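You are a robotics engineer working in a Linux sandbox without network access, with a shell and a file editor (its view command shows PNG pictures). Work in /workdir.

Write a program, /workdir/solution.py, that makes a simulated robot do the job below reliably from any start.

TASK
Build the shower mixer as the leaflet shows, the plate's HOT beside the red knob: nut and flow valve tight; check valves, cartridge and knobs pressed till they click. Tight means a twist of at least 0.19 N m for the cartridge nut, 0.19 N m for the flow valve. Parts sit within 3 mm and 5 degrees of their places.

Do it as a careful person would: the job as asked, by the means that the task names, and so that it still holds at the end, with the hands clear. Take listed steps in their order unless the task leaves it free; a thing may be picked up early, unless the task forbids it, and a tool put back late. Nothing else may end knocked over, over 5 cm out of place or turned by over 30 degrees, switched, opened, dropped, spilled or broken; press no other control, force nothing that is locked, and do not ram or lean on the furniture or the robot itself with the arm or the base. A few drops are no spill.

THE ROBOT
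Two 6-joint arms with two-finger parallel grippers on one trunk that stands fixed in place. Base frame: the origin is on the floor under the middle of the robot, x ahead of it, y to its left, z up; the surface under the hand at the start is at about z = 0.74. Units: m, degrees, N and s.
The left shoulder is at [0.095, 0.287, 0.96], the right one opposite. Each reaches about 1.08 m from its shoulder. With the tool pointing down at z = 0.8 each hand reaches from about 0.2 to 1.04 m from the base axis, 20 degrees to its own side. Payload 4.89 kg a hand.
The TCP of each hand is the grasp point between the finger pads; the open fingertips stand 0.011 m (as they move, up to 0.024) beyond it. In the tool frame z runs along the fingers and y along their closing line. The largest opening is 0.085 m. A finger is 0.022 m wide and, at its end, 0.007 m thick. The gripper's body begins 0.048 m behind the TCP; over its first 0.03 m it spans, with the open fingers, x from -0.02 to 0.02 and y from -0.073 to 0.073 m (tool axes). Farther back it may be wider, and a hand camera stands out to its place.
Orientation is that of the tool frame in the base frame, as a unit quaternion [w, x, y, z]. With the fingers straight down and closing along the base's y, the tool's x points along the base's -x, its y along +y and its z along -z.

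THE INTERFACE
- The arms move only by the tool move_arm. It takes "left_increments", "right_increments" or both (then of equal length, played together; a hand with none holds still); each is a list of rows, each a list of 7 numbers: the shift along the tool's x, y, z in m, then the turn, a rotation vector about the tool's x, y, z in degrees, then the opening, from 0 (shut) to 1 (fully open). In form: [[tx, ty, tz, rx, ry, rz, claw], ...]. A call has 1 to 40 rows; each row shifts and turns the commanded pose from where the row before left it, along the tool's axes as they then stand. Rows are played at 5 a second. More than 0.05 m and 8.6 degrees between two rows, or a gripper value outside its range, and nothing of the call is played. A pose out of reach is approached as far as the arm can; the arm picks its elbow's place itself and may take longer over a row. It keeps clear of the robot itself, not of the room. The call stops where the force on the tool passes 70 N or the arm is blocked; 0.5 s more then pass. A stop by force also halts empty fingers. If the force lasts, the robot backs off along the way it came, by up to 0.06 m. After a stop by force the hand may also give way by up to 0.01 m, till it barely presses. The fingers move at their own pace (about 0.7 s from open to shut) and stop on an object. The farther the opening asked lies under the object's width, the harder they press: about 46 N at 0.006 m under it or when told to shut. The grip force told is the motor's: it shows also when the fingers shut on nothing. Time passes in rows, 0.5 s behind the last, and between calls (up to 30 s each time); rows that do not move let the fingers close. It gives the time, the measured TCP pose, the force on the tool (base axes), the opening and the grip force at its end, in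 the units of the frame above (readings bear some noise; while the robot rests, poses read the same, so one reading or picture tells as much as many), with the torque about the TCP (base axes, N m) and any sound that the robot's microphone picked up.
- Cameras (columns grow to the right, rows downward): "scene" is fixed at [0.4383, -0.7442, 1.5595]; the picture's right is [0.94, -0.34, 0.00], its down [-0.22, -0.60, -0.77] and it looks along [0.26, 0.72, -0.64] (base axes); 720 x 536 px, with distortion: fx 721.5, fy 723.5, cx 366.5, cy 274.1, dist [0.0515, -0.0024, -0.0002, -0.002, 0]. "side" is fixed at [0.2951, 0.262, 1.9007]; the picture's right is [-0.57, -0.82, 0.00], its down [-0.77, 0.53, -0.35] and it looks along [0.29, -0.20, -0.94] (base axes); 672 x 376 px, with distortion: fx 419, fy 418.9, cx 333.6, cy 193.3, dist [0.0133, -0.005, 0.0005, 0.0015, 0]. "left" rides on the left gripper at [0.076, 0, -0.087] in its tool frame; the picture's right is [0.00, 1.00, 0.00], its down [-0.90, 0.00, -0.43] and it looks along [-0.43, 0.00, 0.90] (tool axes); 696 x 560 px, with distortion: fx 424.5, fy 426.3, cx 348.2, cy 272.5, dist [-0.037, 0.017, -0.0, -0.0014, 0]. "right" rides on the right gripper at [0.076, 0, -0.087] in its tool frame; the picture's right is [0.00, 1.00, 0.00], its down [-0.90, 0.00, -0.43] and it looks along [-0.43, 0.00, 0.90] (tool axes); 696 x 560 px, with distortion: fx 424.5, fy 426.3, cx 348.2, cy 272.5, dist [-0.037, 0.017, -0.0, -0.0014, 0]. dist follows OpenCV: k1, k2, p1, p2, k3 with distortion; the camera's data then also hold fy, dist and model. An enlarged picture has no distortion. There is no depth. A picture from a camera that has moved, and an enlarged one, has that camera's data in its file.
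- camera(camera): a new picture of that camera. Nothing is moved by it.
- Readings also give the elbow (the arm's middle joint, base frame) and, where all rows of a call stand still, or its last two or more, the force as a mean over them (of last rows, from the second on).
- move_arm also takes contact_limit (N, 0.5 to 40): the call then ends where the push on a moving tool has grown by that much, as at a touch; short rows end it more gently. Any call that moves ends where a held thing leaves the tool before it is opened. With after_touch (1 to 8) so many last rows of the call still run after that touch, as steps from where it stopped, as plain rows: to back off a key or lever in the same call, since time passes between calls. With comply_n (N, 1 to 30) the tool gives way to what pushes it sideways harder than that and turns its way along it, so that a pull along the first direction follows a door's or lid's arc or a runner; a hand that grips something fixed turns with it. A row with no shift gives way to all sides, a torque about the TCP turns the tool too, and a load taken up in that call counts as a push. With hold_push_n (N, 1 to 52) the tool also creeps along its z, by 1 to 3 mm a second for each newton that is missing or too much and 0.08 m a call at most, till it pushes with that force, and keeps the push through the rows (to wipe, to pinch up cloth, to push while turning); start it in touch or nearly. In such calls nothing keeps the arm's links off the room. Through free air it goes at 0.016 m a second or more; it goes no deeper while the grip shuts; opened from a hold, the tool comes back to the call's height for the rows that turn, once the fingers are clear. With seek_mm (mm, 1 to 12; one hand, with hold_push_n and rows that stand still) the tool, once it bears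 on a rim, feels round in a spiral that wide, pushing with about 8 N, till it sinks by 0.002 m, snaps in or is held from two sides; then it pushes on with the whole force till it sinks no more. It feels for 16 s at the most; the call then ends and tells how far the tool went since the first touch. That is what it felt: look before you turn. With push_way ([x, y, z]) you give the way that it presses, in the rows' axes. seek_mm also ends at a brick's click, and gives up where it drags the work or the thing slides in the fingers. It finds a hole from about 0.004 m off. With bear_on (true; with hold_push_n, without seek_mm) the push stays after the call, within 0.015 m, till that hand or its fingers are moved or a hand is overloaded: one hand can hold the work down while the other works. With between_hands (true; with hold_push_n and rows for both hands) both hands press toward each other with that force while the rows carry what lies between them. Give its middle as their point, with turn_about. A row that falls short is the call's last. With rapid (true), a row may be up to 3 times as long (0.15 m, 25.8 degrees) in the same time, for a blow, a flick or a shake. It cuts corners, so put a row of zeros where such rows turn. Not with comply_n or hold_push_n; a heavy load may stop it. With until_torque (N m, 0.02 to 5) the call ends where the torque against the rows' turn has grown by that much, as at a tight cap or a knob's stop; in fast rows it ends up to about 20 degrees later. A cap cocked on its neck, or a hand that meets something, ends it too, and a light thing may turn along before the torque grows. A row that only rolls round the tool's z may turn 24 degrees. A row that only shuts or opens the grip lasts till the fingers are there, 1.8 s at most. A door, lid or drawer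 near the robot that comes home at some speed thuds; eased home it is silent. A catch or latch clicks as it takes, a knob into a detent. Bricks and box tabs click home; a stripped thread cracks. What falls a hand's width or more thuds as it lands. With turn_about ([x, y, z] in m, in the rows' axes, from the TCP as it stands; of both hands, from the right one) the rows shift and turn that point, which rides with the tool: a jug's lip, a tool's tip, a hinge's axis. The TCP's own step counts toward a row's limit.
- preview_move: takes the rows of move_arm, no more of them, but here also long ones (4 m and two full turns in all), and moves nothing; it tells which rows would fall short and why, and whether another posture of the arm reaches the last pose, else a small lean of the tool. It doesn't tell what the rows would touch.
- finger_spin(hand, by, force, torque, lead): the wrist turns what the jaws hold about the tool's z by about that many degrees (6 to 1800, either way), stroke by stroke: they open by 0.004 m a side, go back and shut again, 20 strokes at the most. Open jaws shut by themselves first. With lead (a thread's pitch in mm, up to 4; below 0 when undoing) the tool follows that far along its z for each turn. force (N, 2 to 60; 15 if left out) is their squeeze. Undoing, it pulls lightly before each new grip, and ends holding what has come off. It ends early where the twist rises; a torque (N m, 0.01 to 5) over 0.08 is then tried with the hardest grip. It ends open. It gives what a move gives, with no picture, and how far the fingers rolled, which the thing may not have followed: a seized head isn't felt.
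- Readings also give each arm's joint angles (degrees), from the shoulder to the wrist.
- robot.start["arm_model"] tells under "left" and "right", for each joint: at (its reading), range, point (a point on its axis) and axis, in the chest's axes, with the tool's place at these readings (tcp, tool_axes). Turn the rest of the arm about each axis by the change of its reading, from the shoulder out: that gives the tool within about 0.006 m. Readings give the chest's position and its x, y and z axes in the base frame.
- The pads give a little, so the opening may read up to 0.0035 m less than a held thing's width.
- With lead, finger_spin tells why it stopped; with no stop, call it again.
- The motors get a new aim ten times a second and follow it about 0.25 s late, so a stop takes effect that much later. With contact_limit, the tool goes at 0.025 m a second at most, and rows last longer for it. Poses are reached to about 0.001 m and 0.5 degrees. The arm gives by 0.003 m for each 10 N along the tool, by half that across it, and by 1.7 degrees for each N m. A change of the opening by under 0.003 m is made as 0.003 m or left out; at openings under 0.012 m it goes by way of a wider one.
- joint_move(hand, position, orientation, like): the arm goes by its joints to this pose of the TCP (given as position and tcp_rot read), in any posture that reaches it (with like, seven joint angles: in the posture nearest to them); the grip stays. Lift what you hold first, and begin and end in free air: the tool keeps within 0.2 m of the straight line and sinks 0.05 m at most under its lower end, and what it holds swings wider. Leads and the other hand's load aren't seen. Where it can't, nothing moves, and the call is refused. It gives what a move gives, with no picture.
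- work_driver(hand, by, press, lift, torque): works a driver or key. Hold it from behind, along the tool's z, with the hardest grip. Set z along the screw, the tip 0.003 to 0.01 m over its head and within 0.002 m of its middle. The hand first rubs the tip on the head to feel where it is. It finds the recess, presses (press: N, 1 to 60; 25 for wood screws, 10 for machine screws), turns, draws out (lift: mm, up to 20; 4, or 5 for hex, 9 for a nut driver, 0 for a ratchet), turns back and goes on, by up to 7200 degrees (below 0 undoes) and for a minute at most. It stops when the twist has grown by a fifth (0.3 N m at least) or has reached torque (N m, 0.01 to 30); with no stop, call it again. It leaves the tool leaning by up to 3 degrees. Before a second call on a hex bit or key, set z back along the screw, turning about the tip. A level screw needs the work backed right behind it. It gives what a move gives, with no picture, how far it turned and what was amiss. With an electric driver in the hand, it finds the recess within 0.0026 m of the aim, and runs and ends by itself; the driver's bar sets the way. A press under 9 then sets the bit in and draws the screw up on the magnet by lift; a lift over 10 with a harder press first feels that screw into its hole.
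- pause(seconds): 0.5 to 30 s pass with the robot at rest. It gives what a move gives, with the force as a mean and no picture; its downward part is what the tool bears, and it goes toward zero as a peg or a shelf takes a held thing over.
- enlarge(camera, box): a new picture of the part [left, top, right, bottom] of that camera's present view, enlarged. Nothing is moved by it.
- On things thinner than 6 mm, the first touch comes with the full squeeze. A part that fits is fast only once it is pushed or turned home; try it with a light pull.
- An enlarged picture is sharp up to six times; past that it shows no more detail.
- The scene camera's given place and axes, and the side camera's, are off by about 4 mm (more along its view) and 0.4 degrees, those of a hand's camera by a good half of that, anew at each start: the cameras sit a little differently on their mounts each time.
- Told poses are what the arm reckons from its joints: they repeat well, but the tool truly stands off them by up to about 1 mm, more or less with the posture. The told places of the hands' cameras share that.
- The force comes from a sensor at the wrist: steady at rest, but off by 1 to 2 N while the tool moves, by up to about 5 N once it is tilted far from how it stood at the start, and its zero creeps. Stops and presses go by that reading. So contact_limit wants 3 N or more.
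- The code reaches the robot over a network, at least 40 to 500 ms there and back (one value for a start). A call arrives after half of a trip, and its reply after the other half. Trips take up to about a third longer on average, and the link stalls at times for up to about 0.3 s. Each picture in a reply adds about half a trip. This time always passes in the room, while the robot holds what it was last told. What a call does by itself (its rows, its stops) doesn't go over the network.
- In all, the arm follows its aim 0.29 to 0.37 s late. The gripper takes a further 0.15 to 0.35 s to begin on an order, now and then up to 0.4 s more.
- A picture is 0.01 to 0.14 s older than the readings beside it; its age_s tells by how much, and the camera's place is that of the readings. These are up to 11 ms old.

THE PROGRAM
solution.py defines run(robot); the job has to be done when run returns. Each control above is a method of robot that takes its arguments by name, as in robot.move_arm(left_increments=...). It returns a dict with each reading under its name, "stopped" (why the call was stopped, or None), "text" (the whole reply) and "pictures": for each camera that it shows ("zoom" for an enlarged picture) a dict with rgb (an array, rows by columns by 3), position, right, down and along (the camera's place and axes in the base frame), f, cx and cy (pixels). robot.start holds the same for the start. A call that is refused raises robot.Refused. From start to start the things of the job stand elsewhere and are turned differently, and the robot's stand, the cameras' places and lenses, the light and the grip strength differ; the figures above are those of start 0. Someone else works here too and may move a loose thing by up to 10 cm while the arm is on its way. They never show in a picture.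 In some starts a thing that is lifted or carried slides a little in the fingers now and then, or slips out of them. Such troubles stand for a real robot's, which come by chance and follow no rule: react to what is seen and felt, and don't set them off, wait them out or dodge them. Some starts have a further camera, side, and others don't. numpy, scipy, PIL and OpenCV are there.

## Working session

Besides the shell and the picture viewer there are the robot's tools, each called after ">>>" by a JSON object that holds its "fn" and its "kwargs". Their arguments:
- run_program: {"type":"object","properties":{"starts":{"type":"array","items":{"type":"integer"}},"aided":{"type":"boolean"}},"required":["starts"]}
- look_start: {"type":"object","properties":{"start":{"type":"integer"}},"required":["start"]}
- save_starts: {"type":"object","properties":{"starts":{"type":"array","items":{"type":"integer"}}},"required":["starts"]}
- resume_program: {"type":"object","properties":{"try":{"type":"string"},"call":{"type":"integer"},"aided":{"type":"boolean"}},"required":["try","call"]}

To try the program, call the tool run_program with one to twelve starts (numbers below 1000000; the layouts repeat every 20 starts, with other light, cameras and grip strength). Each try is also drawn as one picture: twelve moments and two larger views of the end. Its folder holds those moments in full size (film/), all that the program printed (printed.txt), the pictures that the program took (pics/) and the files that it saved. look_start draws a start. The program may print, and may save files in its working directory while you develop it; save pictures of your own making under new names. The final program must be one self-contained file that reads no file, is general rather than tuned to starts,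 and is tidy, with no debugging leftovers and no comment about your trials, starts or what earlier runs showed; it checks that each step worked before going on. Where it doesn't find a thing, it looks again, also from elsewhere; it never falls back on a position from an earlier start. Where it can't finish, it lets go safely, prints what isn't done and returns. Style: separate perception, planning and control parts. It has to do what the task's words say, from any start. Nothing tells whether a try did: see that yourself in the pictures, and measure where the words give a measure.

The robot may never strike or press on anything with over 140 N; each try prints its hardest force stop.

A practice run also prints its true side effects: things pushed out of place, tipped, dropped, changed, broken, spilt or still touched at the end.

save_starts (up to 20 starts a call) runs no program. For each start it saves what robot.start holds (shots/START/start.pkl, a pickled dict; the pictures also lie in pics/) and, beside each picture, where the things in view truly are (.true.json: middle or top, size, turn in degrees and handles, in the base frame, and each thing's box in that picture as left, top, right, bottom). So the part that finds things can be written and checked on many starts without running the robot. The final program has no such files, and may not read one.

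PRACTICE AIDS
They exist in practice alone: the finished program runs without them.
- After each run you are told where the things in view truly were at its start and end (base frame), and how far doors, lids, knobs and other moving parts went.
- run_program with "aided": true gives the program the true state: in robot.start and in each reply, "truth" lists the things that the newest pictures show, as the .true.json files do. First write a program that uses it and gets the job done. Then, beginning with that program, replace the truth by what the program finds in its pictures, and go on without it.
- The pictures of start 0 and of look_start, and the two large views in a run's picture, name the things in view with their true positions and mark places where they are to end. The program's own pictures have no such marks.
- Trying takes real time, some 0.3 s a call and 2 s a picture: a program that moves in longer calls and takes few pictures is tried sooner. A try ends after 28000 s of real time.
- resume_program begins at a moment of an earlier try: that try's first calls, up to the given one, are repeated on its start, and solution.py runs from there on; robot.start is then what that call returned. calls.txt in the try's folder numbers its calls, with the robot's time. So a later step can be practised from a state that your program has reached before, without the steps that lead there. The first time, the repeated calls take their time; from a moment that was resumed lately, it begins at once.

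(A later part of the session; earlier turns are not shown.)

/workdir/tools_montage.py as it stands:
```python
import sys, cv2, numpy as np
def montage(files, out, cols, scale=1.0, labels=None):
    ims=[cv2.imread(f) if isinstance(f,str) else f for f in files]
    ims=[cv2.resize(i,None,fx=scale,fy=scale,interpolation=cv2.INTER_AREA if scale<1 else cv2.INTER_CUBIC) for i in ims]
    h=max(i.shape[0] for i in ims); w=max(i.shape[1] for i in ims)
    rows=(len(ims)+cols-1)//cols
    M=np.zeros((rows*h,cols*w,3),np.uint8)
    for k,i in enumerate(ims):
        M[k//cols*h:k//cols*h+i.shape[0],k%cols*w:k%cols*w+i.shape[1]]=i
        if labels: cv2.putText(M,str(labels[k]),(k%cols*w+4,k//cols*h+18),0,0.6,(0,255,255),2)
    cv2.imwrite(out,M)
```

```bash
cd /workdir && cat src/h_*.py; cat exp/harness.py; cat lg.sh
```

```text
# ======================================================================================
# Control: the job
# ======================================================================================

SIDES = {"left": 1, "right": -1}
TIGHT = 0.3
PRESS_FORCES = (12, 22, 32, 42, 52)


class Job:
    """Finds the things and fits the parts one by one, checking each step and trying anew after a setback."""

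    def __init__(self, robot):
        readings = dict(robot.start)
        chest = Pose(robot.start["chest position"], orthonormal(np.array(robot.start["chest axes"], float).T))
        self.arms = {side: Arm(robot, side, readings) for side in SIDES}
        self.scene = Scene()
        self.planner = Planner(self.scene, {side: Kinematics(robot.start["arm_model"][side], chest) for side in SIDES})
        self.working = None
        self.failed_grasps = []

    def build(self):
        self.get_to_know_the_table()
        for part in self.scene.parts:
            self.fit(part)
            print(f"{part.name}: fitted")

    # ---- moving about ----

    @staticmethod
    def parking(side):
        return Pose([0.4, 0.62 * SIDES[side], TABLE + 0.36], TOOL_DOWN)

    def use(self, side):
        """Gives an arm, once the other is out of its way."""
        if self.working not in (None, side):
            self.park()
        self.working = side
        return self.arms[side]

    def park(self):
        if self.working is not None:
            self.travel(self.arms[self.working], self.parking(self.working))
            self.working = None

    def travel(self, arm, goal, part=None, held=None):
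        """Brings the tool to the goal or, if things are near it or the part is carried, to a free pose in line with it."""
        route = self.planner.route(arm.side, arm.pose, goal, WIDEST if part is None else arm.width, part, held)
        if route is None:
            raise Setback("no way leads there")
        if part is None:
            arm.move(route[:1])
            arm.opening = WIDEST
        arm.move(route, FAST if part is None else CARRYING)

    # ---- looking ----

    def survey(self, turned=0.0):
        """Views of all of the table within reach, from above everything on it."""
        views = []
        for side, sign in SIDES.items():
            arm = self.use(side)
            for x, y, pitch in ((0.40, 0.48, 25), (0.64, 0.48, 33), (0.64, 0.16, 33), (0.40, 0.16, 25)):
                pose = looking_at(np.array([x, sign * y, TABLE + 0.44]), 0.0, -sign * turned, pitch)
                if self.scene.body is None:
                    arm.move([pose])
                else:
                    self.travel(arm, pose)
                views.append(arm.look())
            arm.move([self.parking(side)])
            self.working = None
        return views

    def get_to_know_the_table(self):
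        for side, arm in self.arms.items():
            arm.opening = WIDEST
            arm.move([arm.pose.raised(max(0.0, self.parking(side).p[2] - arm.pose.p[2])), self.parking(side)])
        views = []
        for turned in (0, 35):
            views += self.survey(turned)
            for arm in self.arms.values():
                learn_table_tint(arm.camera, [view for view in views if view.camera is arm.camera])
            evidence = [Evidence(view) for view in views]
            if self.scene.find_fixtures(evidence):
                break
        else:
            raise Setback("the mixer's body is not in sight")
        self.scene.find_parts(evidence)
        first, second = sorted(SIDES, key=lambda side: SIDES[side] * self.scene.body.p[1], reverse=True)
        bodies = {side: self.calibrate(self.use(side)) for side in (second, first)}
        self.scene.body = Pose([*bodies[first].p[:2], TABLE], bodies[first].R)
        for side, body in bodies.items():
            self.arms[side].camera.offset = self.scene.body.p - body.p
        self.scene.find_leaflet(evidence)
        self.scene.find_parts(evidence)

    def calibrate(self, arm):
        """Looks at the body from unlike directions to learn the camera's mounting; gives the body's pose."""
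        scene, views, fits = self.scene, [], []
        middle = scene.body.apply(BODY.middle)
        poses = self.planner.viewpoints(arm.side, middle, (0.27, 0.34), (0, 20, 40, 55))
        taken = []
        while poses and len(views) < 4:
            pose = max(poses, key=lambda pose: min((pose.gap(other)[1] for other in taken), default=0))
            poses.remove(pose)
            taken.append(pose)
            self.travel(arm, pose)
            view = arm.look(middle, 0.19)
            fit, quality = fit_shape(view, BODY, scene.body, shifts(4 * MM, EX, EY, EZ) + turns(2, EZ) + turns(0.5, EX, EY))
            if quality > FITTED_QUALITY:
                if not views and not blue_toward_origin(view, fit):
                    scene.body, fit = (pose @ Pose(R=turn(EZ, 180)) for pose in (scene.body, fit))
                views.append(view)
                fits.append(fit)
        if len(views) < 2:
            raise Setback(f"the {arm.side} camera gets no good view of the body")
        return calibrate(arm.camera, views, fits)

    def hunt(self, part):
        """Looks for a part around where it last was, then all over the table."""
        if part.last_seen is not None:
            target = np.array([*part.last_seen[:2], TABLE])
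            for side in sorted(SIDES, key=lambda side: side != self.working):
                for pose in self.planner.viewpoints(side, target, (0.36,), (15, 30, 45))[:4:3]:
                    arm = self.use(side)
                    self.travel(arm, pose)
                    evidence = Evidence(arm.look())
                    self.scene.review(evidence, but=part)
                    poses = self.scene.candidates([evidence], part, target, 0.25)
                    if poses:
                        part.place(poses[0])
                        return True
        for turned in (0, 35):
            self.scene.find_parts([Evidence(view) for view in self.survey(turned)])
            if part.pose is not None:
                return True
        part.ruled_out = ()
        return False

    def look_closely(self, arm, part):
        """Brings the part's pose, and its neighbours', up to date from where the hand is."""
        evidence = Evidence(arm.look())
        poses = self.scene.candidates([evidence], part, part.last_seen, 0.13)
        poses.sort(key=lambda pose: np.linalg.norm(pose.apply(part.shape.middle) - part.last_seen) > 0.03)
        poses = poses or [part.pose]
        middle = poses[0].apply(part.shape.middle)
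        pose = self.scene.identify(arm.look(middle, 2.4 * part.shape.radius), part, poses)
        if pose is None:
            part.pose, part.ruled_out = None, (*part.ruled_out, middle)
            raise Setback("it is not where it was")
        part.place(pose)
        part.ruled_out = ()
        self.scene.review(evidence, but=part)

    def look_at_load(self, arm, part, held):
        view = arm.look((arm.pose @ held).apply(part.shape.middle), 2.3 * part.shape.radius)
        return fit_in_hand(view, part, arm.pose, held)

    # ---- handling ----

    def fit(self, part):
        """Handles the part, as often as it takes, till it is fitted."""
        self.failed_grasps = []
        for _ in range(12):
            if part.pose is None and not any(self.hunt(part) for _ in range(2)):
                raise Setback(f"the {part.name} is nowhere in sight")
            try:
                self.handle(part, self.approach(part))
                if part.fitted:
                    return
            except Setback as setback:
                print(f"{part.name}: {setback}")
                self.back_off(part)
        raise Setback(f"the {part.name} could not be fitted")

    def back_off(self, part):
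        if self.working is not None:
            arm = self.arms[self.working]
            if part.pose is None and part.last_seen is not None and arm.opening == 0:
                part.last_seen = arm.pose.p
            if arm.held_width is not None:
                arm.feel(arm.pose.raised(-0.2))
                arm.open(min(arm.width + 0.012, WIDEST))
            elif arm.opening == 0 and arm.width > 3 * MM:
                arm.open(min(arm.width + 0.008, WIDEST))
            arm.follow([arm.pose.raised(0.06)], CARRYING)

    def approach(self, part):
        """Plans the part's next handling and brings the hand over it, planning anew from a close look."""
        def bias(plan):
            distance, angle = self.arms[plan.side].pose.gap(plan.grasp)
            failures = sum(plan.grasp.gap(grasp)[0] < 0.015 and plan.grasp.gap(grasp)[1] < 20 for grasp in self.failed_grasps)
            return 0.4 * (plan.side != self.working) + 2 * failures + (0.8 * ramp(angle, 0, 25) if looks else 0)

        for looks in range(4):
            plan = self.planner.plan(part, bias)
            if plan is None:
                part.pose = None
                raise Setback("no grasp is free")
            arm = self.use(plan.side)
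            shift = np.linalg.norm((arm.pose.p - plan.grasp.p)[:2])
            if looks and shift < 0.012 and arm.pose.gap(plan.grasp)[1] < 12:
                return plan
            self.failed_grasps.append(plan.grasp)
            self.travel(arm, plan.grasp.raised(LOOK_HEIGHT))
            self.failed_grasps.pop()
            if looks < 3:
                self.look_closely(arm, part)
        return plan

    def handle(self, part, plan):
        arm = self.arms[plan.side]
        entered = self.scene.entered(part)
        held = self.take(arm, part, plan)
        if not plan.fits:
            self.put_down(arm, part, plan.goal, held, plan.opening)
        elif entered:
            arm.clicked = False
            self.fasten(arm, part, plan, arm.pose, held)
        else:
            self.insert(arm, part, plan, held)

    def take(self, arm, part, plan):
        """Grips the part as planned; gives its pose in the tool frame."""
        self.failed_grasps.append(plan.grasp)
        arm.open(plan.opening)
        arm.move([plan.grasp.raised(arm.pose.p[2] - plan.grasp.p[2])], CARRYING)
        if arm.feel(plan.grasp) > 2.5 * MM:
            raise Setback("the fingers met something on their way down")
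        pose, part.pose = part.pose, None
        arm.grasp(plan.grip.width * MM)
        self.failed_grasps.pop()
        held = arm.pose.inverse() @ pose
        return held.shifted(-held.apply([0, plan.grip.y * MM, (plan.grip.low + plan.grip.high) / 2 * MM])[1] * EY)

    def put_down(self, arm, part, goal, held, opening):
        self.travel(arm, goal @ held.inverse(), part, held)
        arm.feel((goal @ held.inverse()).raised(0.012))
        held = self.look_at_load(arm, part, held) or held
        arm.feel((goal @ held.inverse()).raised(0.008))
        arm.feel((goal @ held.inverse()).raised(-0.006), (0.002, 3.0))
        pose = arm.pose @ held
        arm.open(opening)
        part.place(Pose([*pose.p[:2], goal.p[2]], goal.R))
        arm.rise(0.03)

    def put_aside(self, arm, part, plan, held):
        """Puts a part that cannot go in as it is held back on the table."""
        aside = replace(plan, stance=plan.goal.R)
        goal = self.planner.place_for(part, aside, arm.pose, held, Obstacles(self.scene.things()), lambda goal: True)
        if goal is None:
            raise Setback("there is no room to put it down")
        self.put_down(arm, part, goal, held, plan.opening)

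    def insert(self, arm, part, plan, held):
        """Brings the held part into its seat and makes it fast."""
        rise = (part.clear - part.seat[2]) * MM
        planned = plan.goal @ held.inverse()
        self.travel(arm, planned, part, held)
        for _ in range(3):
            arm.feel((plan.goal @ held.inverse()).raised(rise + 0.009))
            seen = self.look_at_load(arm, part, held)
            if seen is None or (plan.goal @ seen.inverse()).gap(planned)[1] > 12:
                break
            held = seen
            view = arm.look(self.scene.body.apply(BODY.middle), 0.18)
            shift = self.scene.body_shift(view, [(part.shape, arm.pose @ held)])
            seated = shift @ plan.goal @ held.inverse()
            arm.clicked = False
            arm.feel(seated.raised(rise + 0.003))
            if self.engage(arm, part, seated):
                return self.fasten(arm, part, plan, shift @ planned, held)
            arm.move([arm.pose.raised(seated.p[2] + rise + 0.005 - arm.pose.p[2])], SLOW)
        print(f"{part.name}: it will not go in as it is held")
        return self.put_aside(arm, part, plan, held)

    @staticmethod
    def engage(arm, part, seated):
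        """Lowers the part by feel; tells whether it has found its way in."""
        def inside():
            return arm.pose.p[2] - seated.p[2] < part.engaged * MM

        arm.feel(seated.raised(-3 * MM), (0.002, 3.0))
        for _ in range(4):
            before = arm.pose.p[2]
            if not inside():
                arm.wait(6, hold_push_n=7)
            if before - arm.pose.p[2] < 1.5 * MM:
                break
        if not inside():
            arm.wait(5, hold_push_n=10, seek_mm=3)
            arm.wait(8, hold_push_n=7)
        return inside()

    def fasten(self, arm, part, plan, centred, held):
        """Makes a part fast that has found its way in, lets go and checks the outcome."""
        opening = (plan.grip.width + 12) * MM
        if part.clicks:
            arm.push(PRESS_FORCES)
        else:
            arm.push([6])
        pose = arm.pose @ held
        arm.open(opening)
        part.place(pose)
        done = True
        if part.lead:
            done = self.screw_down(arm, part, centred.raised(arm.pose.p[2] - centred.p[2]))
        elif part.clicks and not arm.clicked:
            done = self.press_with_fingertips(arm, part, centred)
        arm.rise(LOOK_HEIGHT)
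        if not part.clicks:
            arm.open(WIDEST)
            done &= self.scene.seated(arm.look(self.scene.seat(part).apply(part.shape.middle), 0.18), part)
        if not done:
            raise Setback("it is not fast on its seat")
        part.fitted = True

    @staticmethod
    def screw_down(arm, part, centred):
        """Turns the part till it is tight; tells whether it is."""
        arm.feel(centred)
        stopped = None
        for _ in range(4):
            stopped = stopped or arm.call("finger_spin", hand=arm.side, by=720, force=20, torque=TIGHT, lead=part.lead)["stopped"]
        arm.opening = arm.width
        return "twist" in (stopped or "")

    def press_with_fingertips(self, arm, part, centred):
        """Presses the part's top with the shut fingers; tells whether it clicked."""
        top = Pose(self.scene.seat(part).apply(2 * part.shape.middle), centred.R).raised(fingertip(0.0))
        arm.rise(top.p[2] + 0.035 - arm.pose.p[2])
        arm.open(0.0)
        arm.move([top.raised(0.035)], CARRYING)
        arm.feel(top.raised(-2 * MM))
        return arm.push(PRESS_FORCES)


def run(robot):
    job = Job(robot)
    try:
        job.build()
    except Setback as setback:
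        print(f"giving up, since {setback}; not fitted:", ", ".join(part.name for part in job.scene.loose()))
    try:
        job.park()
    except Setback as setback:
        print(f"the hand could not be parked: {setback}")


# ---------------- development harness ----------------
import time, pickle, sys, os, traceback
np.set_printoptions(precision=1, suppress=True, linewidth=250)
_LOG = open('log.txt', 'w')
_S = dict(n=0, t=0.0, pic=0, truth=None, t0=time.time())
RESUME = None
def log(*a):
    _LOG.write(' '.join(str(x) for x in a) + '\n'); _LOG.flush()
_print = print
def print(*a):
    log('>>>', *a); _print(f"[{_S['n']} {_S['t']:.0f}s]", *a)
def pp(p):
    return 'None' if p is None else f"{p.p*1e3} y{bearing(p.axis) if 5 < p.tilt < 175 else wrapped(p.yaw):.0f} t{p.tilt:.1f}"
class Logged:
    def __init__(self, robot):
        self._r, self.start, self.Refused = robot, robot.start, robot.Refused
    def __getattr__(self, name):
        f = getattr(self._r, name)
        def call(**k):
            fr = sys._getframe(2); who = []
            while fr and len(who) < 3:
                if fr.f_code.co_name not in ('play', 'follow', 'move', 'call'): who.append(fr.f_code.co_name)
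                fr = fr.f_back
            _S['n'] += 1
            r = f(**k)
            _S['t'] = r.get('time', _S['t'])
            if 'truth' in r: _S['truth'] = r['truth']
            side = k.get('hand') or k.get('camera') or ('left' if 'left_increments' in k else 'right')
            if name in ('camera', 'enlarge'):
                return r
            opts = {a: (len(v) if a.endswith('increments') else v) for a, v in k.items() if a != 'hand'}
            opts = ' '.join(f"{a.split('_')[-1][:4]}={v}" for a, v in opts.items())
            extra = [l for l in r['text'].splitlines() if l.startswith('heard') or 'rolled' in l or 'seek' in l or 'felt' in l]
            w, x, y, z = r[side + '_tcp_rot']; P = Pose(r[side + '_position'], Rotation.from_quat([x, y, z, w]).as_matrix())
            st = (r['stopped'] or '').replace('the force on the tool changed by as much as was asked', 'touch').replace('stopped in row', '@')[:110]
            log(f"{_S['n']} {_S['t']:.0f}s {side[0]} {'<'.join(who)} {opts} p{P.p*1e3} y{wrapped(P.yaw):.0f} t{180-P.tilt:.0f} F{np.array(r[side+'_wrist_force'])} w{r[side+'_width']*1e3:.1f} {st} {extra or ''}")
            return r
        return call
_fit_shape = fit_shape
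def fit_shape(view, shape, pose, freedoms, others=()):
    out, q = _fit_shape(view, shape, pose, freedoms, others)
    who = sys._getframe(1).f_code.co_name
    if who == '<listcomp>': who = sys._getframe(2).f_code.co_name
    if who == 'review' and q > FITTED_QUALITY: return out, q
    _S['pic'] += 1
    im = np.ascontiguousarray(view.rgb[:, :, ::-1]).copy()
    s = EdgeSamples(view, shape, out, shifts(1e-3, EX), others)
    if s.count:
        fine = max(1.0, 0.12 * MM * view.pixels_per_metre(out.apply(shape.middle)))
        g, c = nearest_edges(view, s, fine)
        for p, rr, ww in zip(s.uv, g, c):
            cv2.circle(im, tuple(np.round(p * 8).astype(int)), 9, (0, 255, 0) if abs(rr) < fine and ww > .3 else (255, 0, 255), -1, cv2.LINE_AA, 3)
    name = f"f{_S['n']:04d}_{_S['pic']:03d}_{who}"
    cv2.putText(im, f"{name} q{q:.2f}", (4, 18), 0, 0.6, (0, 255, 255), 2)
    cv2.imwrite(name + '.jpg', im, [cv2.IMWRITE_JPEG_QUALITY, 85])
    mid = out.apply(shape.middle); tr = ''
    if _S['truth'] and who in ('identify', 'fit_in_hand', 'seated'):
        t = min(_S['truth'], key=lambda t: np.linalg.norm(mid - t['centre']))
        tr = f"truth {t['name']} d{(mid - t['centre'])*1e3} y{t['yaw']} t{t['tilt']}"
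    log(f"   fit {name} q{q:.2f} {pp(out)} moved{(mid - pose.apply(shape.middle))*1e3} {pose.gap(out)[1]:.1f}deg {tr}")
    return out, q
_look = Arm.look
def _saving_look(self, target=None, size=None):
    v = _look(self, target, size)
    pickle.dump(dict(told=(v.told.p, v.told.R), focal=v.focal, centre=v.centre, dist=v.dist, side=self.side,
                     png=cv2.imencode('.jpg', v.rgb, [cv2.IMWRITE_JPEG_QUALITY, 97])[1], truth=_S['truth'],
                     cam=(self.camera.correction.p, self.camera.correction.R, self.camera.offset, self.camera.table_tint),
                     occ=[(p.p, p.R, lo, hi) for p, lo, hi in v.occluders]), open(f"v{_S['n']:04d}.pkl", 'wb'))
    return v
Arm.look = _saving_look
_plan = Planner.plan
def _logged_plan(self, part, *a, **k):
    t = time.process_time(); p = _plan(self, part, *a, **k)
    log(f"   plan {part.name} at {pp(part.pose)}:", None if p is None else f"{p.side} cost{p.cost:.1f} fits={p.fits} grip{p.grip.width} grasp {p.grasp.p*1e3} y{wrapped(p.grasp.yaw):.0f} t{180-p.grasp.tilt:.0f} goal {pp(p.goal)}", f"cpu{time.process_time()-t:.1f}")
    return p
Planner.plan = _logged_plan
def _pk(p): return None if p is None else (p.p, p.R)
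def _up(p): return None if p is None else Pose(*p)
_fit = Job.fit
def _saving_fit(self, part):
    if part.fitted: return
    sc = self.scene
    pickle.dump(dict(outline=sc.outline, body=_pk(sc.body), leaflet=_pk(sc.leaflet), working=self.working,
                     parts=[(_pk(q.pose), q.last_seen, q.fitted) for q in sc.parts], start={k: v for k, v in _S['start'].items() if k != 'truth'},
                     cams={s: (_pk(a.camera.correction), a.camera.offset, a.camera.table_tint, a.opening) for s, a in self.arms.items()},
                     readings={k: v for k, v in self.arms['left'].readings.items() if k.startswith(('left_', 'right_'))}),
                open(f"state{_S['n']:04d}.pkl", 'wb'))
    log(f"=== {part.name} call {_S['n']} real {time.time()-_S['t0']:.0f} cpu {time.process_time():.0f}")
    return _fit(self, part)
Job.fit = _saving_fit
_know = Job.get_to_know_the_table
def _resumed_know(self):
    if RESUME is None:
        _know(self)
        sc = self.scene
        log('body', pp(sc.body), 'leaflet', pp(sc.leaflet), {s: (a.camera.offset * 1e3, a.camera.correction.p * 1e3) for s, a in self.arms.items()})
        for q in sc.parts: log('  ', q.name, pp(q.pose))
        return
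    d, sc = _S['state'], self.scene
    sc.outline, sc.body, sc.leaflet, self.working = d['outline'], _up(d['body']), _up(d['leaflet']), d['working']
    for q, (p, ls, f) in zip(sc.parts, d['parts']): q.pose, q.last_seen, q.fitted = _up(p), ls, f
    for s, (c, o, t, op) in d['cams'].items():
        a = self.arms[s]; a.camera.correction, a.camera.offset, a.camera.table_tint, a.opening = _up(c), o, t, op
    self.arms['left'].readings.update(d['readings'])
Job.get_to_know_the_table = _resumed_know
_run = run
def run(robot):
    r = Logged(robot)
    if RESUME:
        _S['state'] = pickle.load(open(RESUME, 'rb')); r.start = _S['state']['start']; _S['n'] = int(RESUME[-8:-4])
    _S['start'] = r.start
    try:
        _run(r)
    except Exception:
        log(traceback.format_exc()); raise
    log(f"end real {time.time()-_S['t0']:.0f} cpu {time.process_time():.0f}")
#!/bin/bash
# lg.sh RUN FROM TO : log lines between call numbers
awk -v a=$2 -v b=$3 '{ if ($1 ~ /^[0-9]+$/) n=$1; if (n>=a && n<=b) print }' runs/$1/log.txt | sed 's/; the commanded pose.*//; s/ (left hand)//; s/ (right hand)//; s/  */ /g; s/\[ /[/g' | grep -v "identify q0\.[0-3]" | cut -c1-${4:-200}
```

```bash
cd /workdir && ls runs | tail -20; for r in runs/015*; do echo $r; awk '/=== cover plate/{p=1} /=== red knob/{p=0} p' $r/log.txt | grep -E "plan cover|fit_in_hand|>>>|seated" | sed 's/  */ /g' | cut -c1-230 | head -12; done
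```

```text
013_start16
013_start17
013_start18
013_start19
014_start0
014_start10
014_start15
014_start5
015_start0
015_start1
015_start10
015_start11
015_start2
015_start3
015_start4
015_start5
015_start6
015_start7
015_start8
015_start9
runs/015_start0
 plan cover plate at [ 827.5 -210. 740. ] y-41 t0.0: right cost0.4 fits=True grip58.8 grasp [ 795.7 -245.9 763.7] y-11 t0 goal [695.4 122.9 814. ] y8 t0.0 cpu0.5
 plan cover plate at [ 828.2 -212.4 740. ] y-42 t0.0: right cost0.4 fits=True grip58.8 grasp [ 796.4 -248.3 763.7] y-12 t0 goal [695.4 122.9 814. ] y8 t0.0 cpu0.4
 fit f0310_070_fit_in_hand q0.85 [695.3 122.7 860.8] y8 t0.4 moved[ 0.1 -0.4 0.1] 0.3deg truth cover plate d[ 0.3 -0.3 -4.2] y-82.0 t0
 fit f0320_073_seated q0.57 [696.1 122.3 814.3] y8 t0.7 moved[ 0.5 0.1 -0.1] 0.7deg truth cover plate d[ 0.1 -0.7 -3.7] y-82.0 t0
>>> cover plate: fitted
runs/015_start1
 plan cover plate at [ 960.6 -539.9 740. ] y98 t0.0: right cost1.1 fits=True grip58.8 grasp [ 913. -546.3 763.7] y53 t0 goal [ 808.8 -158.6 814. ] y-9 t0.0 cpu0.4
 plan cover plate at [ 961.1 -539.6 740. ] y98 t0.0: right cost1.1 fits=True grip58.8 grasp [ 913.5 -545.9 763.7] y53 t0 goal [ 808.8 -158.6 814. ] y-9 t0.0 cpu0.4
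 fit f0353_081_fit_in_hand q0.75 [ 808.5 -158.5 861.7] y-9 t0.3 moved[-0.2 0. -0.3] 0.3deg truth cover plate d[-0.5 0.5 -4.3] y-99.0 t0
 fit f0363_084_seated q0.81 [ 808.9 -158.2 814.1] y-9 t0.2 moved[ 0.1 0.3 -0.7] 0.2deg truth cover plate d[-1.1 0.8 -3.9] y-99.0 t0
>>> cover plate: fitted
runs/015_start10
 plan cover plate at [ 951.5 -237.4 740. ] y-155 t0.0: right cost1.6 fits=True grip58.8 grasp [ 931.5 -193.8 763.7] y-65 t0 goal [722. 36.9 814. ] y-1 t0.0 cpu0.4
 plan cover plate at [ 951.2 -238.6 740. ] y-155 t0.0: right cost1.6 fits=True grip58.8 grasp [ 931. -195. 763.7] y-65 t0 goal [722. 36.9 814. ] y-1 t0.0 cpu0.4
>>> cover plate: it slipped out of the fingers
 plan cover plate at [ 930.3 -229.7 740. ] y-143 t0.0: right cost1.0 fits=True grip58.8 grasp [ 901.1 -191.6 763.7] y-53 t0 goal [722. 36.9 814. ] y-1 t0.0 cpu0.4
 plan cover plate at [ 930.6 -229.9 740. ] y-142 t0.0: right cost1.0 fits=True grip58.8 grasp [ 901.2 -191.9 763.7] y-52 t0 goal [722. 36.9 814. ] y-1 t0.0 cpu0.4
 fit f0333_071_fit_in_hand q0.28 [719.2 33.9 859.1] y-82 t7.6 moved[ 0.2 -5.7 -1. ] 7.2deg truth cover plate d[-26.7 17.5 0.1] y-124.0 t11
 fit f0333_072_fit_in_hand q0.27 [718.7 38.5 854.1] y-74 t14.0 moved[-0.2 -1.3 -6. ] 13.7deg truth cover plate d[-27.2 21.8 -5. ] y-124.0 t11
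>>> cover plate: it will not go in as it is held
>>> cover plate: it slipped out of the fingers
 plan cover plate at [ 709.2 -104.9 740. ] y-96 t0.0: right cost0.9 fits=True grip58.8 grasp [ 757. -109.6 763.7] y-51 t0 goal [722. 36.9 814. ] y-1 t0.0 cpu0.6
>>> cover plate: it is not where it was
 plan cover plate at [702.6 -98.9 740. ] y-97 t0.0: right cost0.8 fits=True grip58.8 grasp [655. -92.6 763.7] y23 t0 goal [722. 36.9 814. ] y-1 t0.0 cpu0.6
runs/015_start11
 plan cover plate at [ 823. -321.6 740. ] y-179 t0.0: right cost0.7 fits=True grip58.8 grasp [ 824.1 -369.6 763.7] y-74 t0 goal [675.9 36.1 814. ] y-1 t0.0 cpu0.6
 plan cover plate at [ 823.5 -320.7 740. ] y-178 t0.0: right cost0.7 fits=True grip58.8 grasp [ 824.8 -368.7 763.7] y-73 t0 goal [675.9 36.1 814. ] y-1 t0.0 cpu0.5
 fit f0319_067_fit_in_hand q0.78 [676.3 35.7 862.3] y-1 t0.3 moved[-0. 0.1 0.1] 0.3deg truth cover plate d[ 0.3 -0.3 -3.7] y-91.0 t0
 fit f0329_070_seated q0.71 [676. 36. 815.2] y-1 t0.8 moved[-0.1 -0.2 0.7] 0.8deg truth cover plate d[ 0. -0.9 -2.8] y-91.0 t0
>>> cover plate: fitted
runs/015_start2
 plan cover plate at [ 949.2 -243.9 740. ] y113 t0.0: right cost1.2 fits=True grip58.8 grasp [ 905.2 -263. 763.7] y68 t0 goal [760. 31.2 814. ] y9 t0.0 cpu0.5
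 plan cover plate at [ 950. -243.3 740. ] y113 t0.0: right cost1.2 fits=True grip58.8 grasp [ 905.9 -262.3 763.7] y68 t0 goal [760. 31.2 814. ] y9 t0.0 cpu0.4
 fit f0346_075_fit_in_hand q0.82 [759.4 31.6 859.4] y9 t2.6 moved[-0.1 0.1 -1.7] 2.6deg truth cover plate d[-0.5 -0.5 -3.6] y-81.0 t3
 fit f0356_078_seated q0.83 [759.5 31.3 813.9] y9 t0.3 moved[-0.7 -0.1 -0.3] 0.3deg truth cover plate d[-0.5 -0.6 -4.1] y-81.0 t0
>>> cover plate: fitted
runs/015_start3
 plan cover plate at [ 800. -366.5 740. ] y149 t0.0: right cost1.0 fits=True grip58.8 grasp [ 824.5 -325.2 763.7] y74 t0 goal [644.7 -28.9 814. ] y2 t0.0 cpu0.5
 plan cover plate at [ 801. -368.1 740. ] y149 t0.0: right cost1.0 fits=True grip58.8 grasp [ 825.5 -326.8 763.7] y74 t0 goal [644.7 -28.9 814. ] y2 t0.0 cpu0.5
 fit f0323_074_fit_in_hand q0.75 [643.6 -29.7 861.1] y2 t0.2 moved[-0.4 -0.3 0.2] 0.3deg truth cover plate d[-0.4 0.3 -3.9] y-88.0 t0
 fit f0332_077_seated q0.81 [645.1 -29.5 813.7] y2 t0.3 moved[ 0.1 -0.9 -0.6] 0.3deg truth cover plate d[-0.9 0.5 -4.3] y-88.0 t0
>>> cover plate: fitted
runs/015_start4
 plan cover plate at [ 896.8 -373.9 740. ] y-70 t0.0: right cost0.4 fits=True grip58.8 grasp [ 851.6 -390. 763.7] y-25 t0 goal [778.2 -1.8 814. ] y-1 t0.0 cpu0.5
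 plan cover plate at [ 896.9 -374.6 740. ] y-70 t0.0: right cost0.4 fits=True grip58.8 grasp [ 851.8 -391.1 763.7] y-25 t0 goal [778.2 -1.8 814. ] y-1 t0.0 cpu0.4
 fit f0316_063_fit_in_hand q0.77 [779.1 -2. 861.1] y-1 t0.2 moved[0.2 0.1 0.5] 0.3deg truth cover plate d[ 0.1 -0. -3.9] y-91.0 t0
 fit f0326_066_seated q0.77 [778.3 -1.7 814.1] y-1 t0.2 moved[-0.1 0. 0.5] 0.2deg truth cover plate d[ 0.3 0.3 -3.9] y-91.0 t0
>>> cover plate: fitted
runs/015_start5
 plan cover plate at [ 771.4 -292. 740. ] y-164 t0.0: right cost0.6 fits=True grip58.8 grasp [ 784.8 -338.1 763.7] y-74 t0 goal [631.8 9.9 814. ] y1 t0.0 cpu0.5
 plan cover plate at [ 771.2 -291.8 740. ] y-164 t0.0: right cost0.6 fits=True grip58.8 grasp [ 784.7 -337.9 763.7] y-74 t0 goal [631.8 9.9 814. ] y1 t0.0 cpu0.5
 fit f0363_085_fit_in_hand q0.27 [633.6 8.6 859.1] y100 t7.5 moved[-0.1 -3.4 -4.5] 7.8deg truth cover plate d[-31.5 -4. 3.1] y-47.0 t12
 fit f0363_086_fit_in_hand q0.30 [634.2 -0.7 861.3] y90 t9.2 moved[ 0.6 -12.6 -2.3] 9.5deg truth cover plate d[-30.8 -13.2 5.2] y-47.0 t12
>>> cover plate: it will not go in as it is held
>>> cover plate: it slipped out of the fingers
 plan cover plate at [534.5 76.7 740. ] y95 t0.0: right cost0.4 fits=True grip58.8 grasp [486.6 72.8 763.7] y80 t0 goal [631.8 9.9 814. ] y1 t0.0 cpu0.6
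>>> cover plate: it is not where it was
 plan cover plate at [540.3 56.5 740. ] y81 t0.0: right cost0.4 fits=True grip58.8 grasp [492.9 64.3 763.7] y66 t0 goal [631.8 9.9 814. ] y1 t0.0 cpu0.6
>>> cover plate: it is not where it was
 plan cover plate at [523.6 45.3 740. ] y68 t0.0: left cost0.3 fits=True grip58.8 grasp [479. 63.2 763.7] y8 t0 goal [631.8 9.9 814. ] y1 t0.0 cpu0.6
>>> cover plate: it is not where it was
runs/015_start6
 plan cover plate at [895. -95.5 740. ] y-19 t0.0: right cost1.8 fits=True grip58.8 grasp [ 879.1 -140.8 763.7] y-4 t0 goal [748.6 196.4 814. ] y10 t0.0 cpu0.5
 plan cover plate at [895.8 -95.4 740. ] y-19 t0.0: right cost1.8 fits=True grip58.8 grasp [ 879.9 -140.7 763.7] y-4 t0 goal [748.6 196.4 814. ] y10 t0.0 cpu0.4
 fit f0375_089_fit_in_hand q0.82 [748.6 196.5 861.3] y11 t0.2 moved[0. 0. 0.1] 0.3deg truth cover plate d[-0.4 -0.5 -3.7] y-80.0 t0
 fit f0385_092_seated q0.78 [748.8 197.2 814.1] y10 t0.3 moved[-0.1 0.4 -0.1] 0.3deg truth cover plate d[-1.2 0.2 -3.9] y-80.0 t0
>>> cover plate: fitted
runs/015_start7
 plan cover plate at [ 974.3 -228.2 740. ] y-173 t0.0: right cost8.4 fits=False grip58.8 grasp [ 981.8 -275.7 765.8] y7 t20 goal [620. -70. 740.] y-180 t0.0 cpu0.5
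 plan cover plate at [ 975.5 -228.8 740. ] y-173 t0.0: right cost8.4 fits=False grip58.8 grasp [ 982.9 -276.2 765.8] y7 t20 goal [620. -70. 740.] y-180 t0.0 cpu0.4
 fit f0321_065_fit_in_hand q0.80 [619.8 -69.8 752.5] y-180 t0.4 moved[ 0.4 0.3 -0. ] 0.3deg truth cover plate d[ 0.8 0.2 -3.5] y90.0 t0
 plan cover plate at [619.8 -70. 740. ] y-180 t0.0: left cost0.9 fits=True grip58.8 grasp [ 619.8 -118. 763.7] y-120 t0 goal [797.4 89.6 814. ] y2 t0.0 cpu1.1
 plan cover plate at [619.5 -69.8 740. ] y-180 t0.0: left cost0.9 fits=True grip58.8 grasp [ 619.7 -117.8 763.7] y-120 t0 goal [797.4 89.6 814. ] y2 t0.0 cpu1.1
 fit f0341_067_fit_in_hand q0.76 [798. 89.9 860.2] y2 t0.2 moved[ 0.1 0.1 -0.1] 0.1deg truth cover plate d[ 0. -0.1 -3.8] y-88.0 t0
 fit f0351_070_seated q0.82 [797.1 89.1 813.8] y2 t0.1 moved[-0.5 -0.3 0.5] 0.1deg truth cover plate d[ 0.1 0.1 -4.2] y-88.0 t0
>>> cover plate: fitted
runs/015_start8
 plan cover plate at [ 628.5 -450.2 740. ] y8 t0.0: right cost0.3 fits=True grip58.8 grasp [ 621.8 -402.6 763.7] y8 t0 goal [693.2 -25.9 814. ] y-4 t0.0 cpu0.5
 plan cover plate at [ 629.8 -451. 740. ] y8 t0.0: right cost0.3 fits=True grip58.8 grasp [ 623.4 -403.4 763.7] y8 t0 goal [693.2 -25.9 814. ] y-4 t0.0 cpu0.5
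 fit f0361_089_fit_in_hand q0.85 [693.5 -25.4 860.8] y-4 t0.1 moved[ 0.2 -0.1 -0.3] 0.2deg truth cover plate d[-0.5 -0.4 -4.2] y-94.0 t0
 fit f0371_092_seated q0.83 [693.5 -25.5 813.9] y-4 t0.1 moved[-0.3 0.7 0.6] 0.1deg truth cover plate d[-0.5 -0.5 -4.1] y-94.0 t0
>>> cover plate: fitted
runs/015_start9
 plan cover plate at [ 766.4 -344.8 740. ] y-83 t0.0: right cost0.3 fits=True grip58.8 grasp [ 718.7 -350.6 763.7] y-38 t0 goal [716. 44.9 814. ] y8 t0.0 cpu0.5
 plan cover plate at [ 766.5 -344.5 740. ] y-83 t0.0: right cost0.3 fits=True grip58.8 grasp [ 718.8 -350.3 763.7] y-38 t0 goal [716. 44.9 814. ] y8 t0.0 cpu0.5
 fit f0354_075_fit_in_hand q0.75 [715.9 44.5 861. ] y9 t0.1 moved[ 0. 0.1 -0. ] 0.1deg truth cover plate d[-0.1 -0.5 -4. ] y-82.0 t0
 fit f0364_078_seated q0.79 [716.9 44.5 814. ] y8 t0.3 moved[ 0.8 0.3 -0.7] 0.3deg truth cover plate d[-0.1 -0.5 -4. ] y-82.0 t0
>>> cover plate: fitted
```

```bash
cd /workdir && grep -n -B7 -A1 "slipped out" runs/015_start4/log.txt | sed 's/  */ /g' | cut -c1-220; grep -n -B5 -m1 "slipped out" runs/015_start10/log.txt | sed 's/  */ /g' | cut -c1-220; cat exp/slides.py; python3 exp/slides.py 015 | cut -c1-200 | head -40
```

```text
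171- plan cartridge at [559.4 -69.6 740. ] y178 t0.0: right cost0.7 fits=True grip18 grasp [559.4 -69.6 800.4] y13 t0 goal [779.3 46.2 780. ] y179 t0.0 cpu1.3
172-146 351s r wait<open<take incr=1 p[559.6 -69.4 874.4] y15 t0 F[ 0.3 -0.5 -0.4] w31.6 
173-147 352s r take<handle<fit incr=2 p[559.6 -69.4 874.5] y13 t0 F[-0.1 -0.5 -0.5] w31.6 
174-148 357s r feel<take<handle incr=20 limi=4.0 p[559.3 -70.2 800.6] y13 t0 F[0.3 0.2 0.1] w31.6 
175-149 358s r wait<open<grasp incr=1 p[559.3 -70.2 800.6] y13 t0 F[0.3 0.1 0.3] w18.0 
176-150 360s r wait<grasp<take incr=2 p[559.3 -70.2 800.6] y13 t0 F[ 0.4 -0.1 0.2] w18.0 
177-151 364s r travel<insert<handle incr=24 p[710.4 42.3 847.2] y13 t0 F[ 0.2 0.2 -0.7] w0.0 @ 17 (right hand): the held thing left the tool; the commanded pose is now the measured one 
178:>>> cartridge: it slipped out of the fingers
179-152 366s r back_off<fit<_saving_fit incr=5 p[710.4 42.3 907.4] y13 t0 F[-0.3 -0.1 -1.2] w0.0 
--
253- plan flow valve at [ 763.8 -177.1 740. ] y175 t0.0: right cost0.3 fits=True grip40 grasp [ 763.8 -177.1 788.5] y25 t0 goal [777.1 -49.8 786. ] y179 t0.0 cpu0.7
254-219 615s r wait<open<take incr=1 p[ 764. -176.7 863.6] y25 t0 F[ 0.8 0.4 -0.4] w54.1 
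255-220 616s r take<handle<fit incr=2 p[ 764. -176.7 863.6] y25 t0 F[ 0.9 0.1 -0.3] w54.1 
256-221 621s r feel<take<handle incr=20 limi=4.0 p[ 763.7 -177.2 788.6] y26 t0 F[0.2 0. 0.1] w54.1 
257-222 623s r wait<open<grasp incr=1 p[ 763.7 -177.2 788.8] y26 t0 F[0.2 0. 0.5] w34.8 
258-223 624s r wait<grasp<take incr=2 p[ 763.7 -177.2 788.8] y26 t0 F[ 0.2 -0.3 0.5] w34.8 
259-224 626s r travel<insert<handle incr=14 p[ 770.7 -110.1 845.4] y27 t0 F[ 0.6 -0.4 -0.5] w0.0 @ 8 (right hand): the held thing left the tool; the commanded pose is now the measured one 
260:>>> flow valve: it slipped out of the fingers
261-225 629s r back_off<fit<_saving_fit incr=5 p[ 770.5 -110. 905.6] y27 t0 F[ 0.1 0.1 -1. ] w0.0 
367-313 892s r take<handle<fit incr=2 p[ 931.2 -194.7 844.7] y-65 t0 F[ 0.1 -0.1 -1.3] w73.3 
368-314 897s r feel<take<handle incr=22 limi=4.0 p[ 931.7 -194.6 762.1] y-65 t0 F[ 0.4 0.1 -1. ] w73.3 
369-315 899s r wait<open<grasp incr=1 p[ 931.6 -194.6 762.2] y-65 t0 F[ 0.1 0. -0.6] w58.9 
370-316 900s r wait<grasp<take incr=2 p[ 931.6 -194.5 762.2] y-65 t0 F[ 0.2 -0.2 -1.1] w58.9 
371-317 903s r travel<insert<handle incr=33 p[ 864.3 -185.1 789.1] y-35 t0 F[ 0.1 0.1 -1.4] w0.0 @ 7 (right hand): the held thing left the tool; the commanded pose is now the measured one 
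372:>>> cover plate: it slipped out of the fingers
import sys,re,glob,numpy as np
for f in sorted(glob.glob(f'/workdir/runs/{sys.argv[1]}_*/log.txt')):
    n=0
    for l in open(f):
        if 'fit_in_hand q' in l:
            n+=1
            m=re.search(r'moved\[(.*?)\] ([\d.]+)deg',l); d=np.array(m[1].split(),float)
            if np.linalg.norm(d)>1.8 or float(m[2])>3: print(f.split('/')[-2],re.sub(r' +',' ',l.strip())[:170])
015_start0 fit f0153_034_fit_in_hand q0.51 [496.6 80. 751.7] y-180 t3.6 moved[-1.1 0. -0.4] 3.8deg truth thermostat cartridge d[-1.2 0.3 -0.4] y0.0 t1
015_start10 fit f0121_025_fit_in_hand q0.70 [739.6 35.7 797.6] y-121 t0.4 moved[ 0. -0.6 -1.9] 0.3deg truth red check valve d[-0.4 -0.2 0.1] y-34.0 t0
015_start10 fit f0143_030_fit_in_hand q0.50 [527.2 203.1 751.5] y120 t3.9 moved[-1.7 1.3 -0.2] 4.2deg truth thermostat cartridge d[-0.6 1. -0.6] y-60.0 t0
015_start10 fit f0333_071_fit_in_hand q0.28 [719.2 33.9 859.1] y-82 t7.6 moved[ 0.2 -5.7 -1. ] 7.2deg truth cover plate d[-26.7 17.5 0.1] y-124.0 t11
015_start10 fit f0333_072_fit_in_hand q0.27 [718.7 38.5 854.1] y-74 t14.0 moved[-0.2 -1.3 -6. ] 13.7deg truth cover plate d[-27.2 21.8 -5. ] y-124.0 t11
015_start11 fit f0156_035_fit_in_hand q0.50 [559.9 76.3 752.2] y-100 t4.1 moved[-0. -1. -0.] 4.0deg truth thermostat cartridge d[ 0.4 -1.2 0.1] y70.0 t0
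015_start2 fit f0236_052_fit_in_hand q0.60 [ 648.7 -208.4 766.4] y-20 t83.3 moved[-0.2 0.2 -0.3] 3.3deg truth flow valve d[-0.5 0.5 0.2] y70.0 t83
015_start3 fit f0168_040_fit_in_hand q0.57 [708.8 136.7 751.5] y58 t6.8 moved[ 0.4 0.8 -0.8] 6.7deg truth thermostat cartridge d[ 0. 1.3 -0.8] y60.0 t0
015_start5 fit f0363_085_fit_in_hand q0.27 [633.6 8.6 859.1] y100 t7.5 moved[-0.1 -3.4 -4.5] 7.8deg truth cover plate d[-31.5 -4. 3.1] y-47.0 t12
015_start5 fit f0363_086_fit_in_hand q0.30 [634.2 -0.7 861.3] y90 t9.2 moved[ 0.6 -12.6 -2.3] 9.5deg truth cover plate d[-30.8 -13.2 5.2] y-47.0 t12
015_start7 fit f0165_033_fit_in_hand q0.54 [588.1 23.1 752.6] y140 t3.6 moved[-0.7 1.3 -0.2] 3.7deg truth thermostat cartridge d[-1.3 1.5 -0.4] y-29.0 t0
015_start9 fit f0195_043_fit_in_hand q0.54 [708.3 225.4 750.6] y-100 t3.6 moved[-0.8 -2. -1.3] 3.4deg truth thermostat cartridge d[-1.2 -1.4 -1.5] y69.0 t0
```

```bash
cd /workdir && cat exp/p2.py exp/par.sh exp/lib.py exp/truth.py; ls exp | head -80
```

```text
from p1 import *
for s in map(int,sys.argv[1:]):
    t=time.time(); sc=scene_of(s); K,st=kin(s); pl=Planner(sc,K); out=f'{s}'
    for q in sc.parts:
        out+=' | '+q.name.split()[-1][:4]
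        if q.pose is None: out+=' MISSING'; continue
        if q.pose.tilt>170: q.place(Pose([*q.last_seen[:2],.74]))
        for k in range(4):
            plan=pl.plan(q,lambda p:0)
            if plan is None: out+=' NOPLAN'; break
            r1=pl.route(plan.side,Job.parking(plan.side),plan.grasp.raised(LOOK_HEIGHT))
            out+=f" {plan.side[0]}{'F' if plan.fits else 'U' if plan.goal.tilt<5 else 'L' if plan.grip in q.grips else 'E'}{plan.cost:.1f}"+('' if r1 else '!r1')
            if plan.fits: break
            q.place(plan.goal)
        q.fitted=True
    print(out,'t=%.0f'%(time.time()-t),flush=True)
#!/bin/bash
export OMP_NUM_THREADS=1
python3 $1 0 1 2 3 4 5 6 7 8 9 > ../tmp/a.txt 2>&1 & python3 $1 10 11 12 13 14 15 16 17 18 19 > ../tmp/b.txt 2>&1; wait; cat ../tmp/a.txt ../tmp/b.txt
import sys,glob,pickle,time; sys.path.insert(0,'/workdir')
from tools_montage import montage
for _f in sorted(glob.glob('/workdir/src/*.py')): exec(compile(open(_f).read(),_f,'exec'))
def load(f): return pickle.load(open(f,'rb'))
def overlay(view,items,scale=1,crop=None):
    im=cv2.resize(view.rgb[:,:,::-1],None,fx=scale,fy=scale,interpolation=cv2.INTER_CUBIC)
    for shape,pose in items:
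        s=EdgeSamples(view,shape,pose,shifts(1e-3,EX))
        if s.count==0: continue
        fine=max(1.0, 0.12 * MM * view.pixels_per_metre(pose.apply(shape.middle)))
        g,c=nearest_edges(view,s,fine)
        for p,rr,ww in zip(s.uv,g,c):
            cv2.circle(im,tuple(np.round((p+.5)*scale*8-4).astype(int)),9,(0,255,0) if abs(rr)<fine and ww>.3 else (255,0,255),-1,cv2.LINE_AA,3)
    return im
np.set_printoptions(precision=2,suppress=True,linewidth=200)
import json,glob,numpy as np
def truth(s):
    seen={}
    for f in glob.glob(f'/workdir/shots/{s%20}/**/*.true.json',recursive=True):
        d=json.load(open(f)); L=d if isinstance(d,list) else d.get('things',d)
        for t in L: seen[(t['name'],tuple(np.round(t['centre'],2)))]=t
    return list(seen.values())
def survey_dir(s): return glob.glob('/workdir/runs/01[23]_start%d'%s)[0]
base0.py
base1.py
base2.py
base3.py
c1.py
col.py
e1.py
e10.py
e2.py
e3.py
e4.py
e5.py
e6.py
e7.py
e8.py
e9.py
f1.py
f2.py
fit0.py
harness.py
lib.py
m_body.py
m_body2.py
m_parts.py
meas.py
p1.py
p2.py
p3.py
p4.py
p5.py
p6.py
par.sh
s1.py
s2.py
slides.py
t1.py
truth.py
v1.py
xbody.pkl
```

```bash
cd /workdir && cat runs/015_*/log.txt | grep -o "'heard[^']*'" | sed 's/[0-9.]\+/N/g' | sort | uniq -c; grep -h "screw_down" runs/015_start0/log.txt | sed 's/  */ /g' | cut -c1-330; grep -h "push<" runs/015_start0/log.txt | sed 's/  */ /g' | cut -c1-200 | head -30
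```

```text
     56 'heard: snap'
203 470s l feel<screw_down<fasten incr=2 limi=4.0 p[688.3 170.4 827.1] y-53 t0 F[ 0.2 -0.3 1. ] w57.5 
204 527s l screw_down<fasten<insert by=720 forc=20 torq=0.3 lead=1.6 p[688.5 170.6 824.2] y-52 t0 F[-0.3 -0.5 0.3] w66.3 ['fingers rolled: 720.0']
205 567s l screw_down<fasten<insert by=720 forc=20 torq=0.3 lead=1.6 p[688.9 170.3 822.7] y9 t1 F[-0.6 -0.2 0.3] w66.0 the twist at the wrist rose to the torque asked for ['fingers rolled: 337.0']
245 650s l feel<screw_down<fasten incr=2 limi=4.0 p[701.7 74.9 838.3] y-22 t1 F[-0.4 -0.2 1.4] w52.0 
246 707s l screw_down<fasten<insert by=720 forc=20 torq=0.3 lead=1.5 p[701.6 75.1 836.4] y-22 t1 F[-0.3 -0.6 1.1] w52.0 ['fingers rolled: 720.0']
247 747s l screw_down<fasten<insert by=720 forc=20 torq=0.3 lead=1.5 p[701.5 75. 835.3] y-20 t1 F[-0.4 -0.2 1.3] w52.0 the twist at the wrist rose to the torque asked for ['fingers rolled: 351.0']
83 223s l wait<push<fasten incr=6 n=12 p[678.2 120.4 818.5] y-22 t0 F[-1.2 0.1 12.8] w13.6 
84 226s l wait<push<fasten incr=6 n=22 p[678.1 120.6 817.6] y-22 t0 F[-5.5 2.1 22.3] w13.6 ['heard: snap']
85 227s l wait<push<fasten incr=4 n=2 p[678.1 120.6 817.6] y-22 t0 F[ 0. -0.2 0.7] w13.6 
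137 328s l wait<push<fasten incr=6 n=12 p[711.8 124.6 816.7] y-22 t0 F[-3.4 1.2 13.8] w13.6 
138 330s l wait<push<fasten incr=6 n=22 p[711.7 124.8 815.6] y-22 t0 F[-6.1 2.7 22.1] w13.6 ['heard: snap']
139 332s l wait<push<fasten incr=4 n=2 p[711.7 124.8 815.7] y-22 t0 F[ 0.1 -0.3 0.9] w13.6 
175 407s l wait<push<fasten incr=6 n=12 p[688.5 170.2 857.1] y8 t0 F[-2.7 0.7 11. ] w17.7 
176 409s l wait<push<fasten incr=6 n=22 p[688.9 170. 849.9] y8 t0 F[-4.5 1.3 21.8] w17.7 
177 411s l wait<push<fasten incr=6 n=32 p[689.8 170.2 849. ] y8 t1 F[-5.6 1.2 30. ] w17.7 
178 413s l wait<push<fasten incr=6 n=42 p[689.5 170.1 838.8] y8 t1 F[-8. 1.9 38.5] w17.7 ['heard: snap']
179 415s l wait<push<fasten incr=4 n=2 p[689.5 170.2 838.8] y8 t1 F[ 2.2 -1.1 2.8] w17.7 
200 465s l wait<push<fasten incr=6 n=6 p[689.1 169.9 827.1] y-52 t0 F[ 1.8 -1. 5.4] w44.5 
201 466s l wait<push<fasten incr=4 n=2 p[689.1 169.9 827.1] y-52 t0 F[ 3.5 -1.6 1. ] w44.5 
242 646s l wait<push<fasten incr=6 n=6 p[701.8 74.8 838.2] y-22 t0 F[-0.6 -0.4 4.2] w34.3 
243 648s l wait<push<fasten incr=4 n=2 p[701.8 74.8 838.3] y-22 t0 F[-0.3 -0.7 -1.1] w34.3 
267 793s l wait<push<fasten incr=6 n=6 p[690.1 169.9 838.5] y8 t0 F[-1.5 0.1 5.4] w50.7 
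268 795s l wait<push<fasten incr=4 n=2 p[690.2 170. 838.6] y8 t0 F[-0.1 0. 1.2] w50.7 
290 850s l wait<push<fasten incr=6 n=6 p[701.8 74.7 838.2] y-37 t0 F[-1.7 -0.3 6.3] w51.3 
291 852s l wait<push<fasten incr=4 n=2 p[701.9 74.8 839. ] y-37 t0 F[-0.4 -0.3 1.4] w51.3 
315 914s r wait<push<fasten incr=6 n=6 p[702.5 74.4 837.9] y37 t0 F[0.6 0.1 4.8] w58.5 
316 916s r wait<push<fasten incr=4 n=2 p[702.5 74.4 838.3] y37 t0 F[ 0.6 0. -0.4] w58.5 
353 1002s l wait<push<fasten incr=6 n=12 p[689.9 170.4 869.3] y9 t0 F[-0.8 -0.6 11.9] w43.9 
354 1004s l wait<push<fasten incr=6 n=22 p[689.5 170.4 867.8] y9 t0 F[-1.1 -0.4 20.1] w43.9 ['heard: snap']
355 1006s l wait<push<fasten incr=4 n=2 p[689.3 170.4 867.9] y9 t0 F[ 3.7 -2. 1.5] w43.9 
374 1046s l wait<push<fasten incr=6 n=12 p[701.8 75.4 869.5] y-37 t0 F[-1.9 -0.6 11.6] w43.9 
375 1048s l wait<push<fasten incr=6 n=22 p[701.8 75.2 869.4] y-37 t0 F[-4.9 0.7 21.8] w43.9 
376 1050s l wait<push<fasten incr=6 n=32 p[701.8 75.2 869.3] y-37 t0 F[-7.2 2.6 31.8] w43.9 
377 1052s l wait<push<fasten incr=6 n=42 p[702.1 74.6 860.7] y-37 t0 F[-6.4 -0.8 38. ] w43.5 ['heard: snap']
378 1054s l wait<push<fasten incr=4 n=2 p[702.1 74.6 860.7] y-37 t0 F[ 2.2 -4.8 1.8] w43.5 
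```

```bash
cd /workdir && grep -c press_with runs/015_*/log.txt; grep -h "heard: snap" runs/015_*/log.txt | grep -o "n=[0-9]*" | sort | uniq -c; grep -h "engage<" runs/015_*/log.txt | grep -o "wait<engage.*p\[" | sed 's/ p\[//' | sort | uniq -c; grep -h ">>>" runs/015_*/log.txt | grep -v fitted | sort | uniq -c
```

```text
runs/015_start0/log.txt:0
runs/015_start1/log.txt:0
runs/015_start10/log.txt:0
runs/015_start11/log.txt:0
runs/015_start2/log.txt:0
runs/015_start3/log.txt:0
runs/015_start4/log.txt:0
runs/015_start5/log.txt:0
runs/015_start6/log.txt:0
runs/015_start7/log.txt:0
runs/015_start8/log.txt:0
runs/015_start9/log.txt:0
      2 n=12
     22 n=22
     25 n=32
      7 n=42
      2 wait<engage<insert incr=5 n=10 mm=3
     13 wait<engage<insert incr=6 n=7
      2 wait<engage<insert incr=8 n=7
      1 >>> blue check valve: the fingers closed to 0 mm instead of 13 mm
      1 >>> cartridge's sleeve: the fingers closed to 0 mm instead of 51 mm
      1 >>> cartridge: it slipped out of the fingers
     17 >>> cover plate: it is not where it was
      3 >>> cover plate: it slipped out of the fingers
      2 >>> cover plate: it will not go in as it is held
      4 >>> cover plate: no grasp is free
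      1 >>> flow valve: it slipped out of the fingers
      1 >>> red check valve: the fingers closed to 0 mm instead of 13 mm
      1 >>> red knob: the fingers closed to 0 mm instead of 44 mm
```

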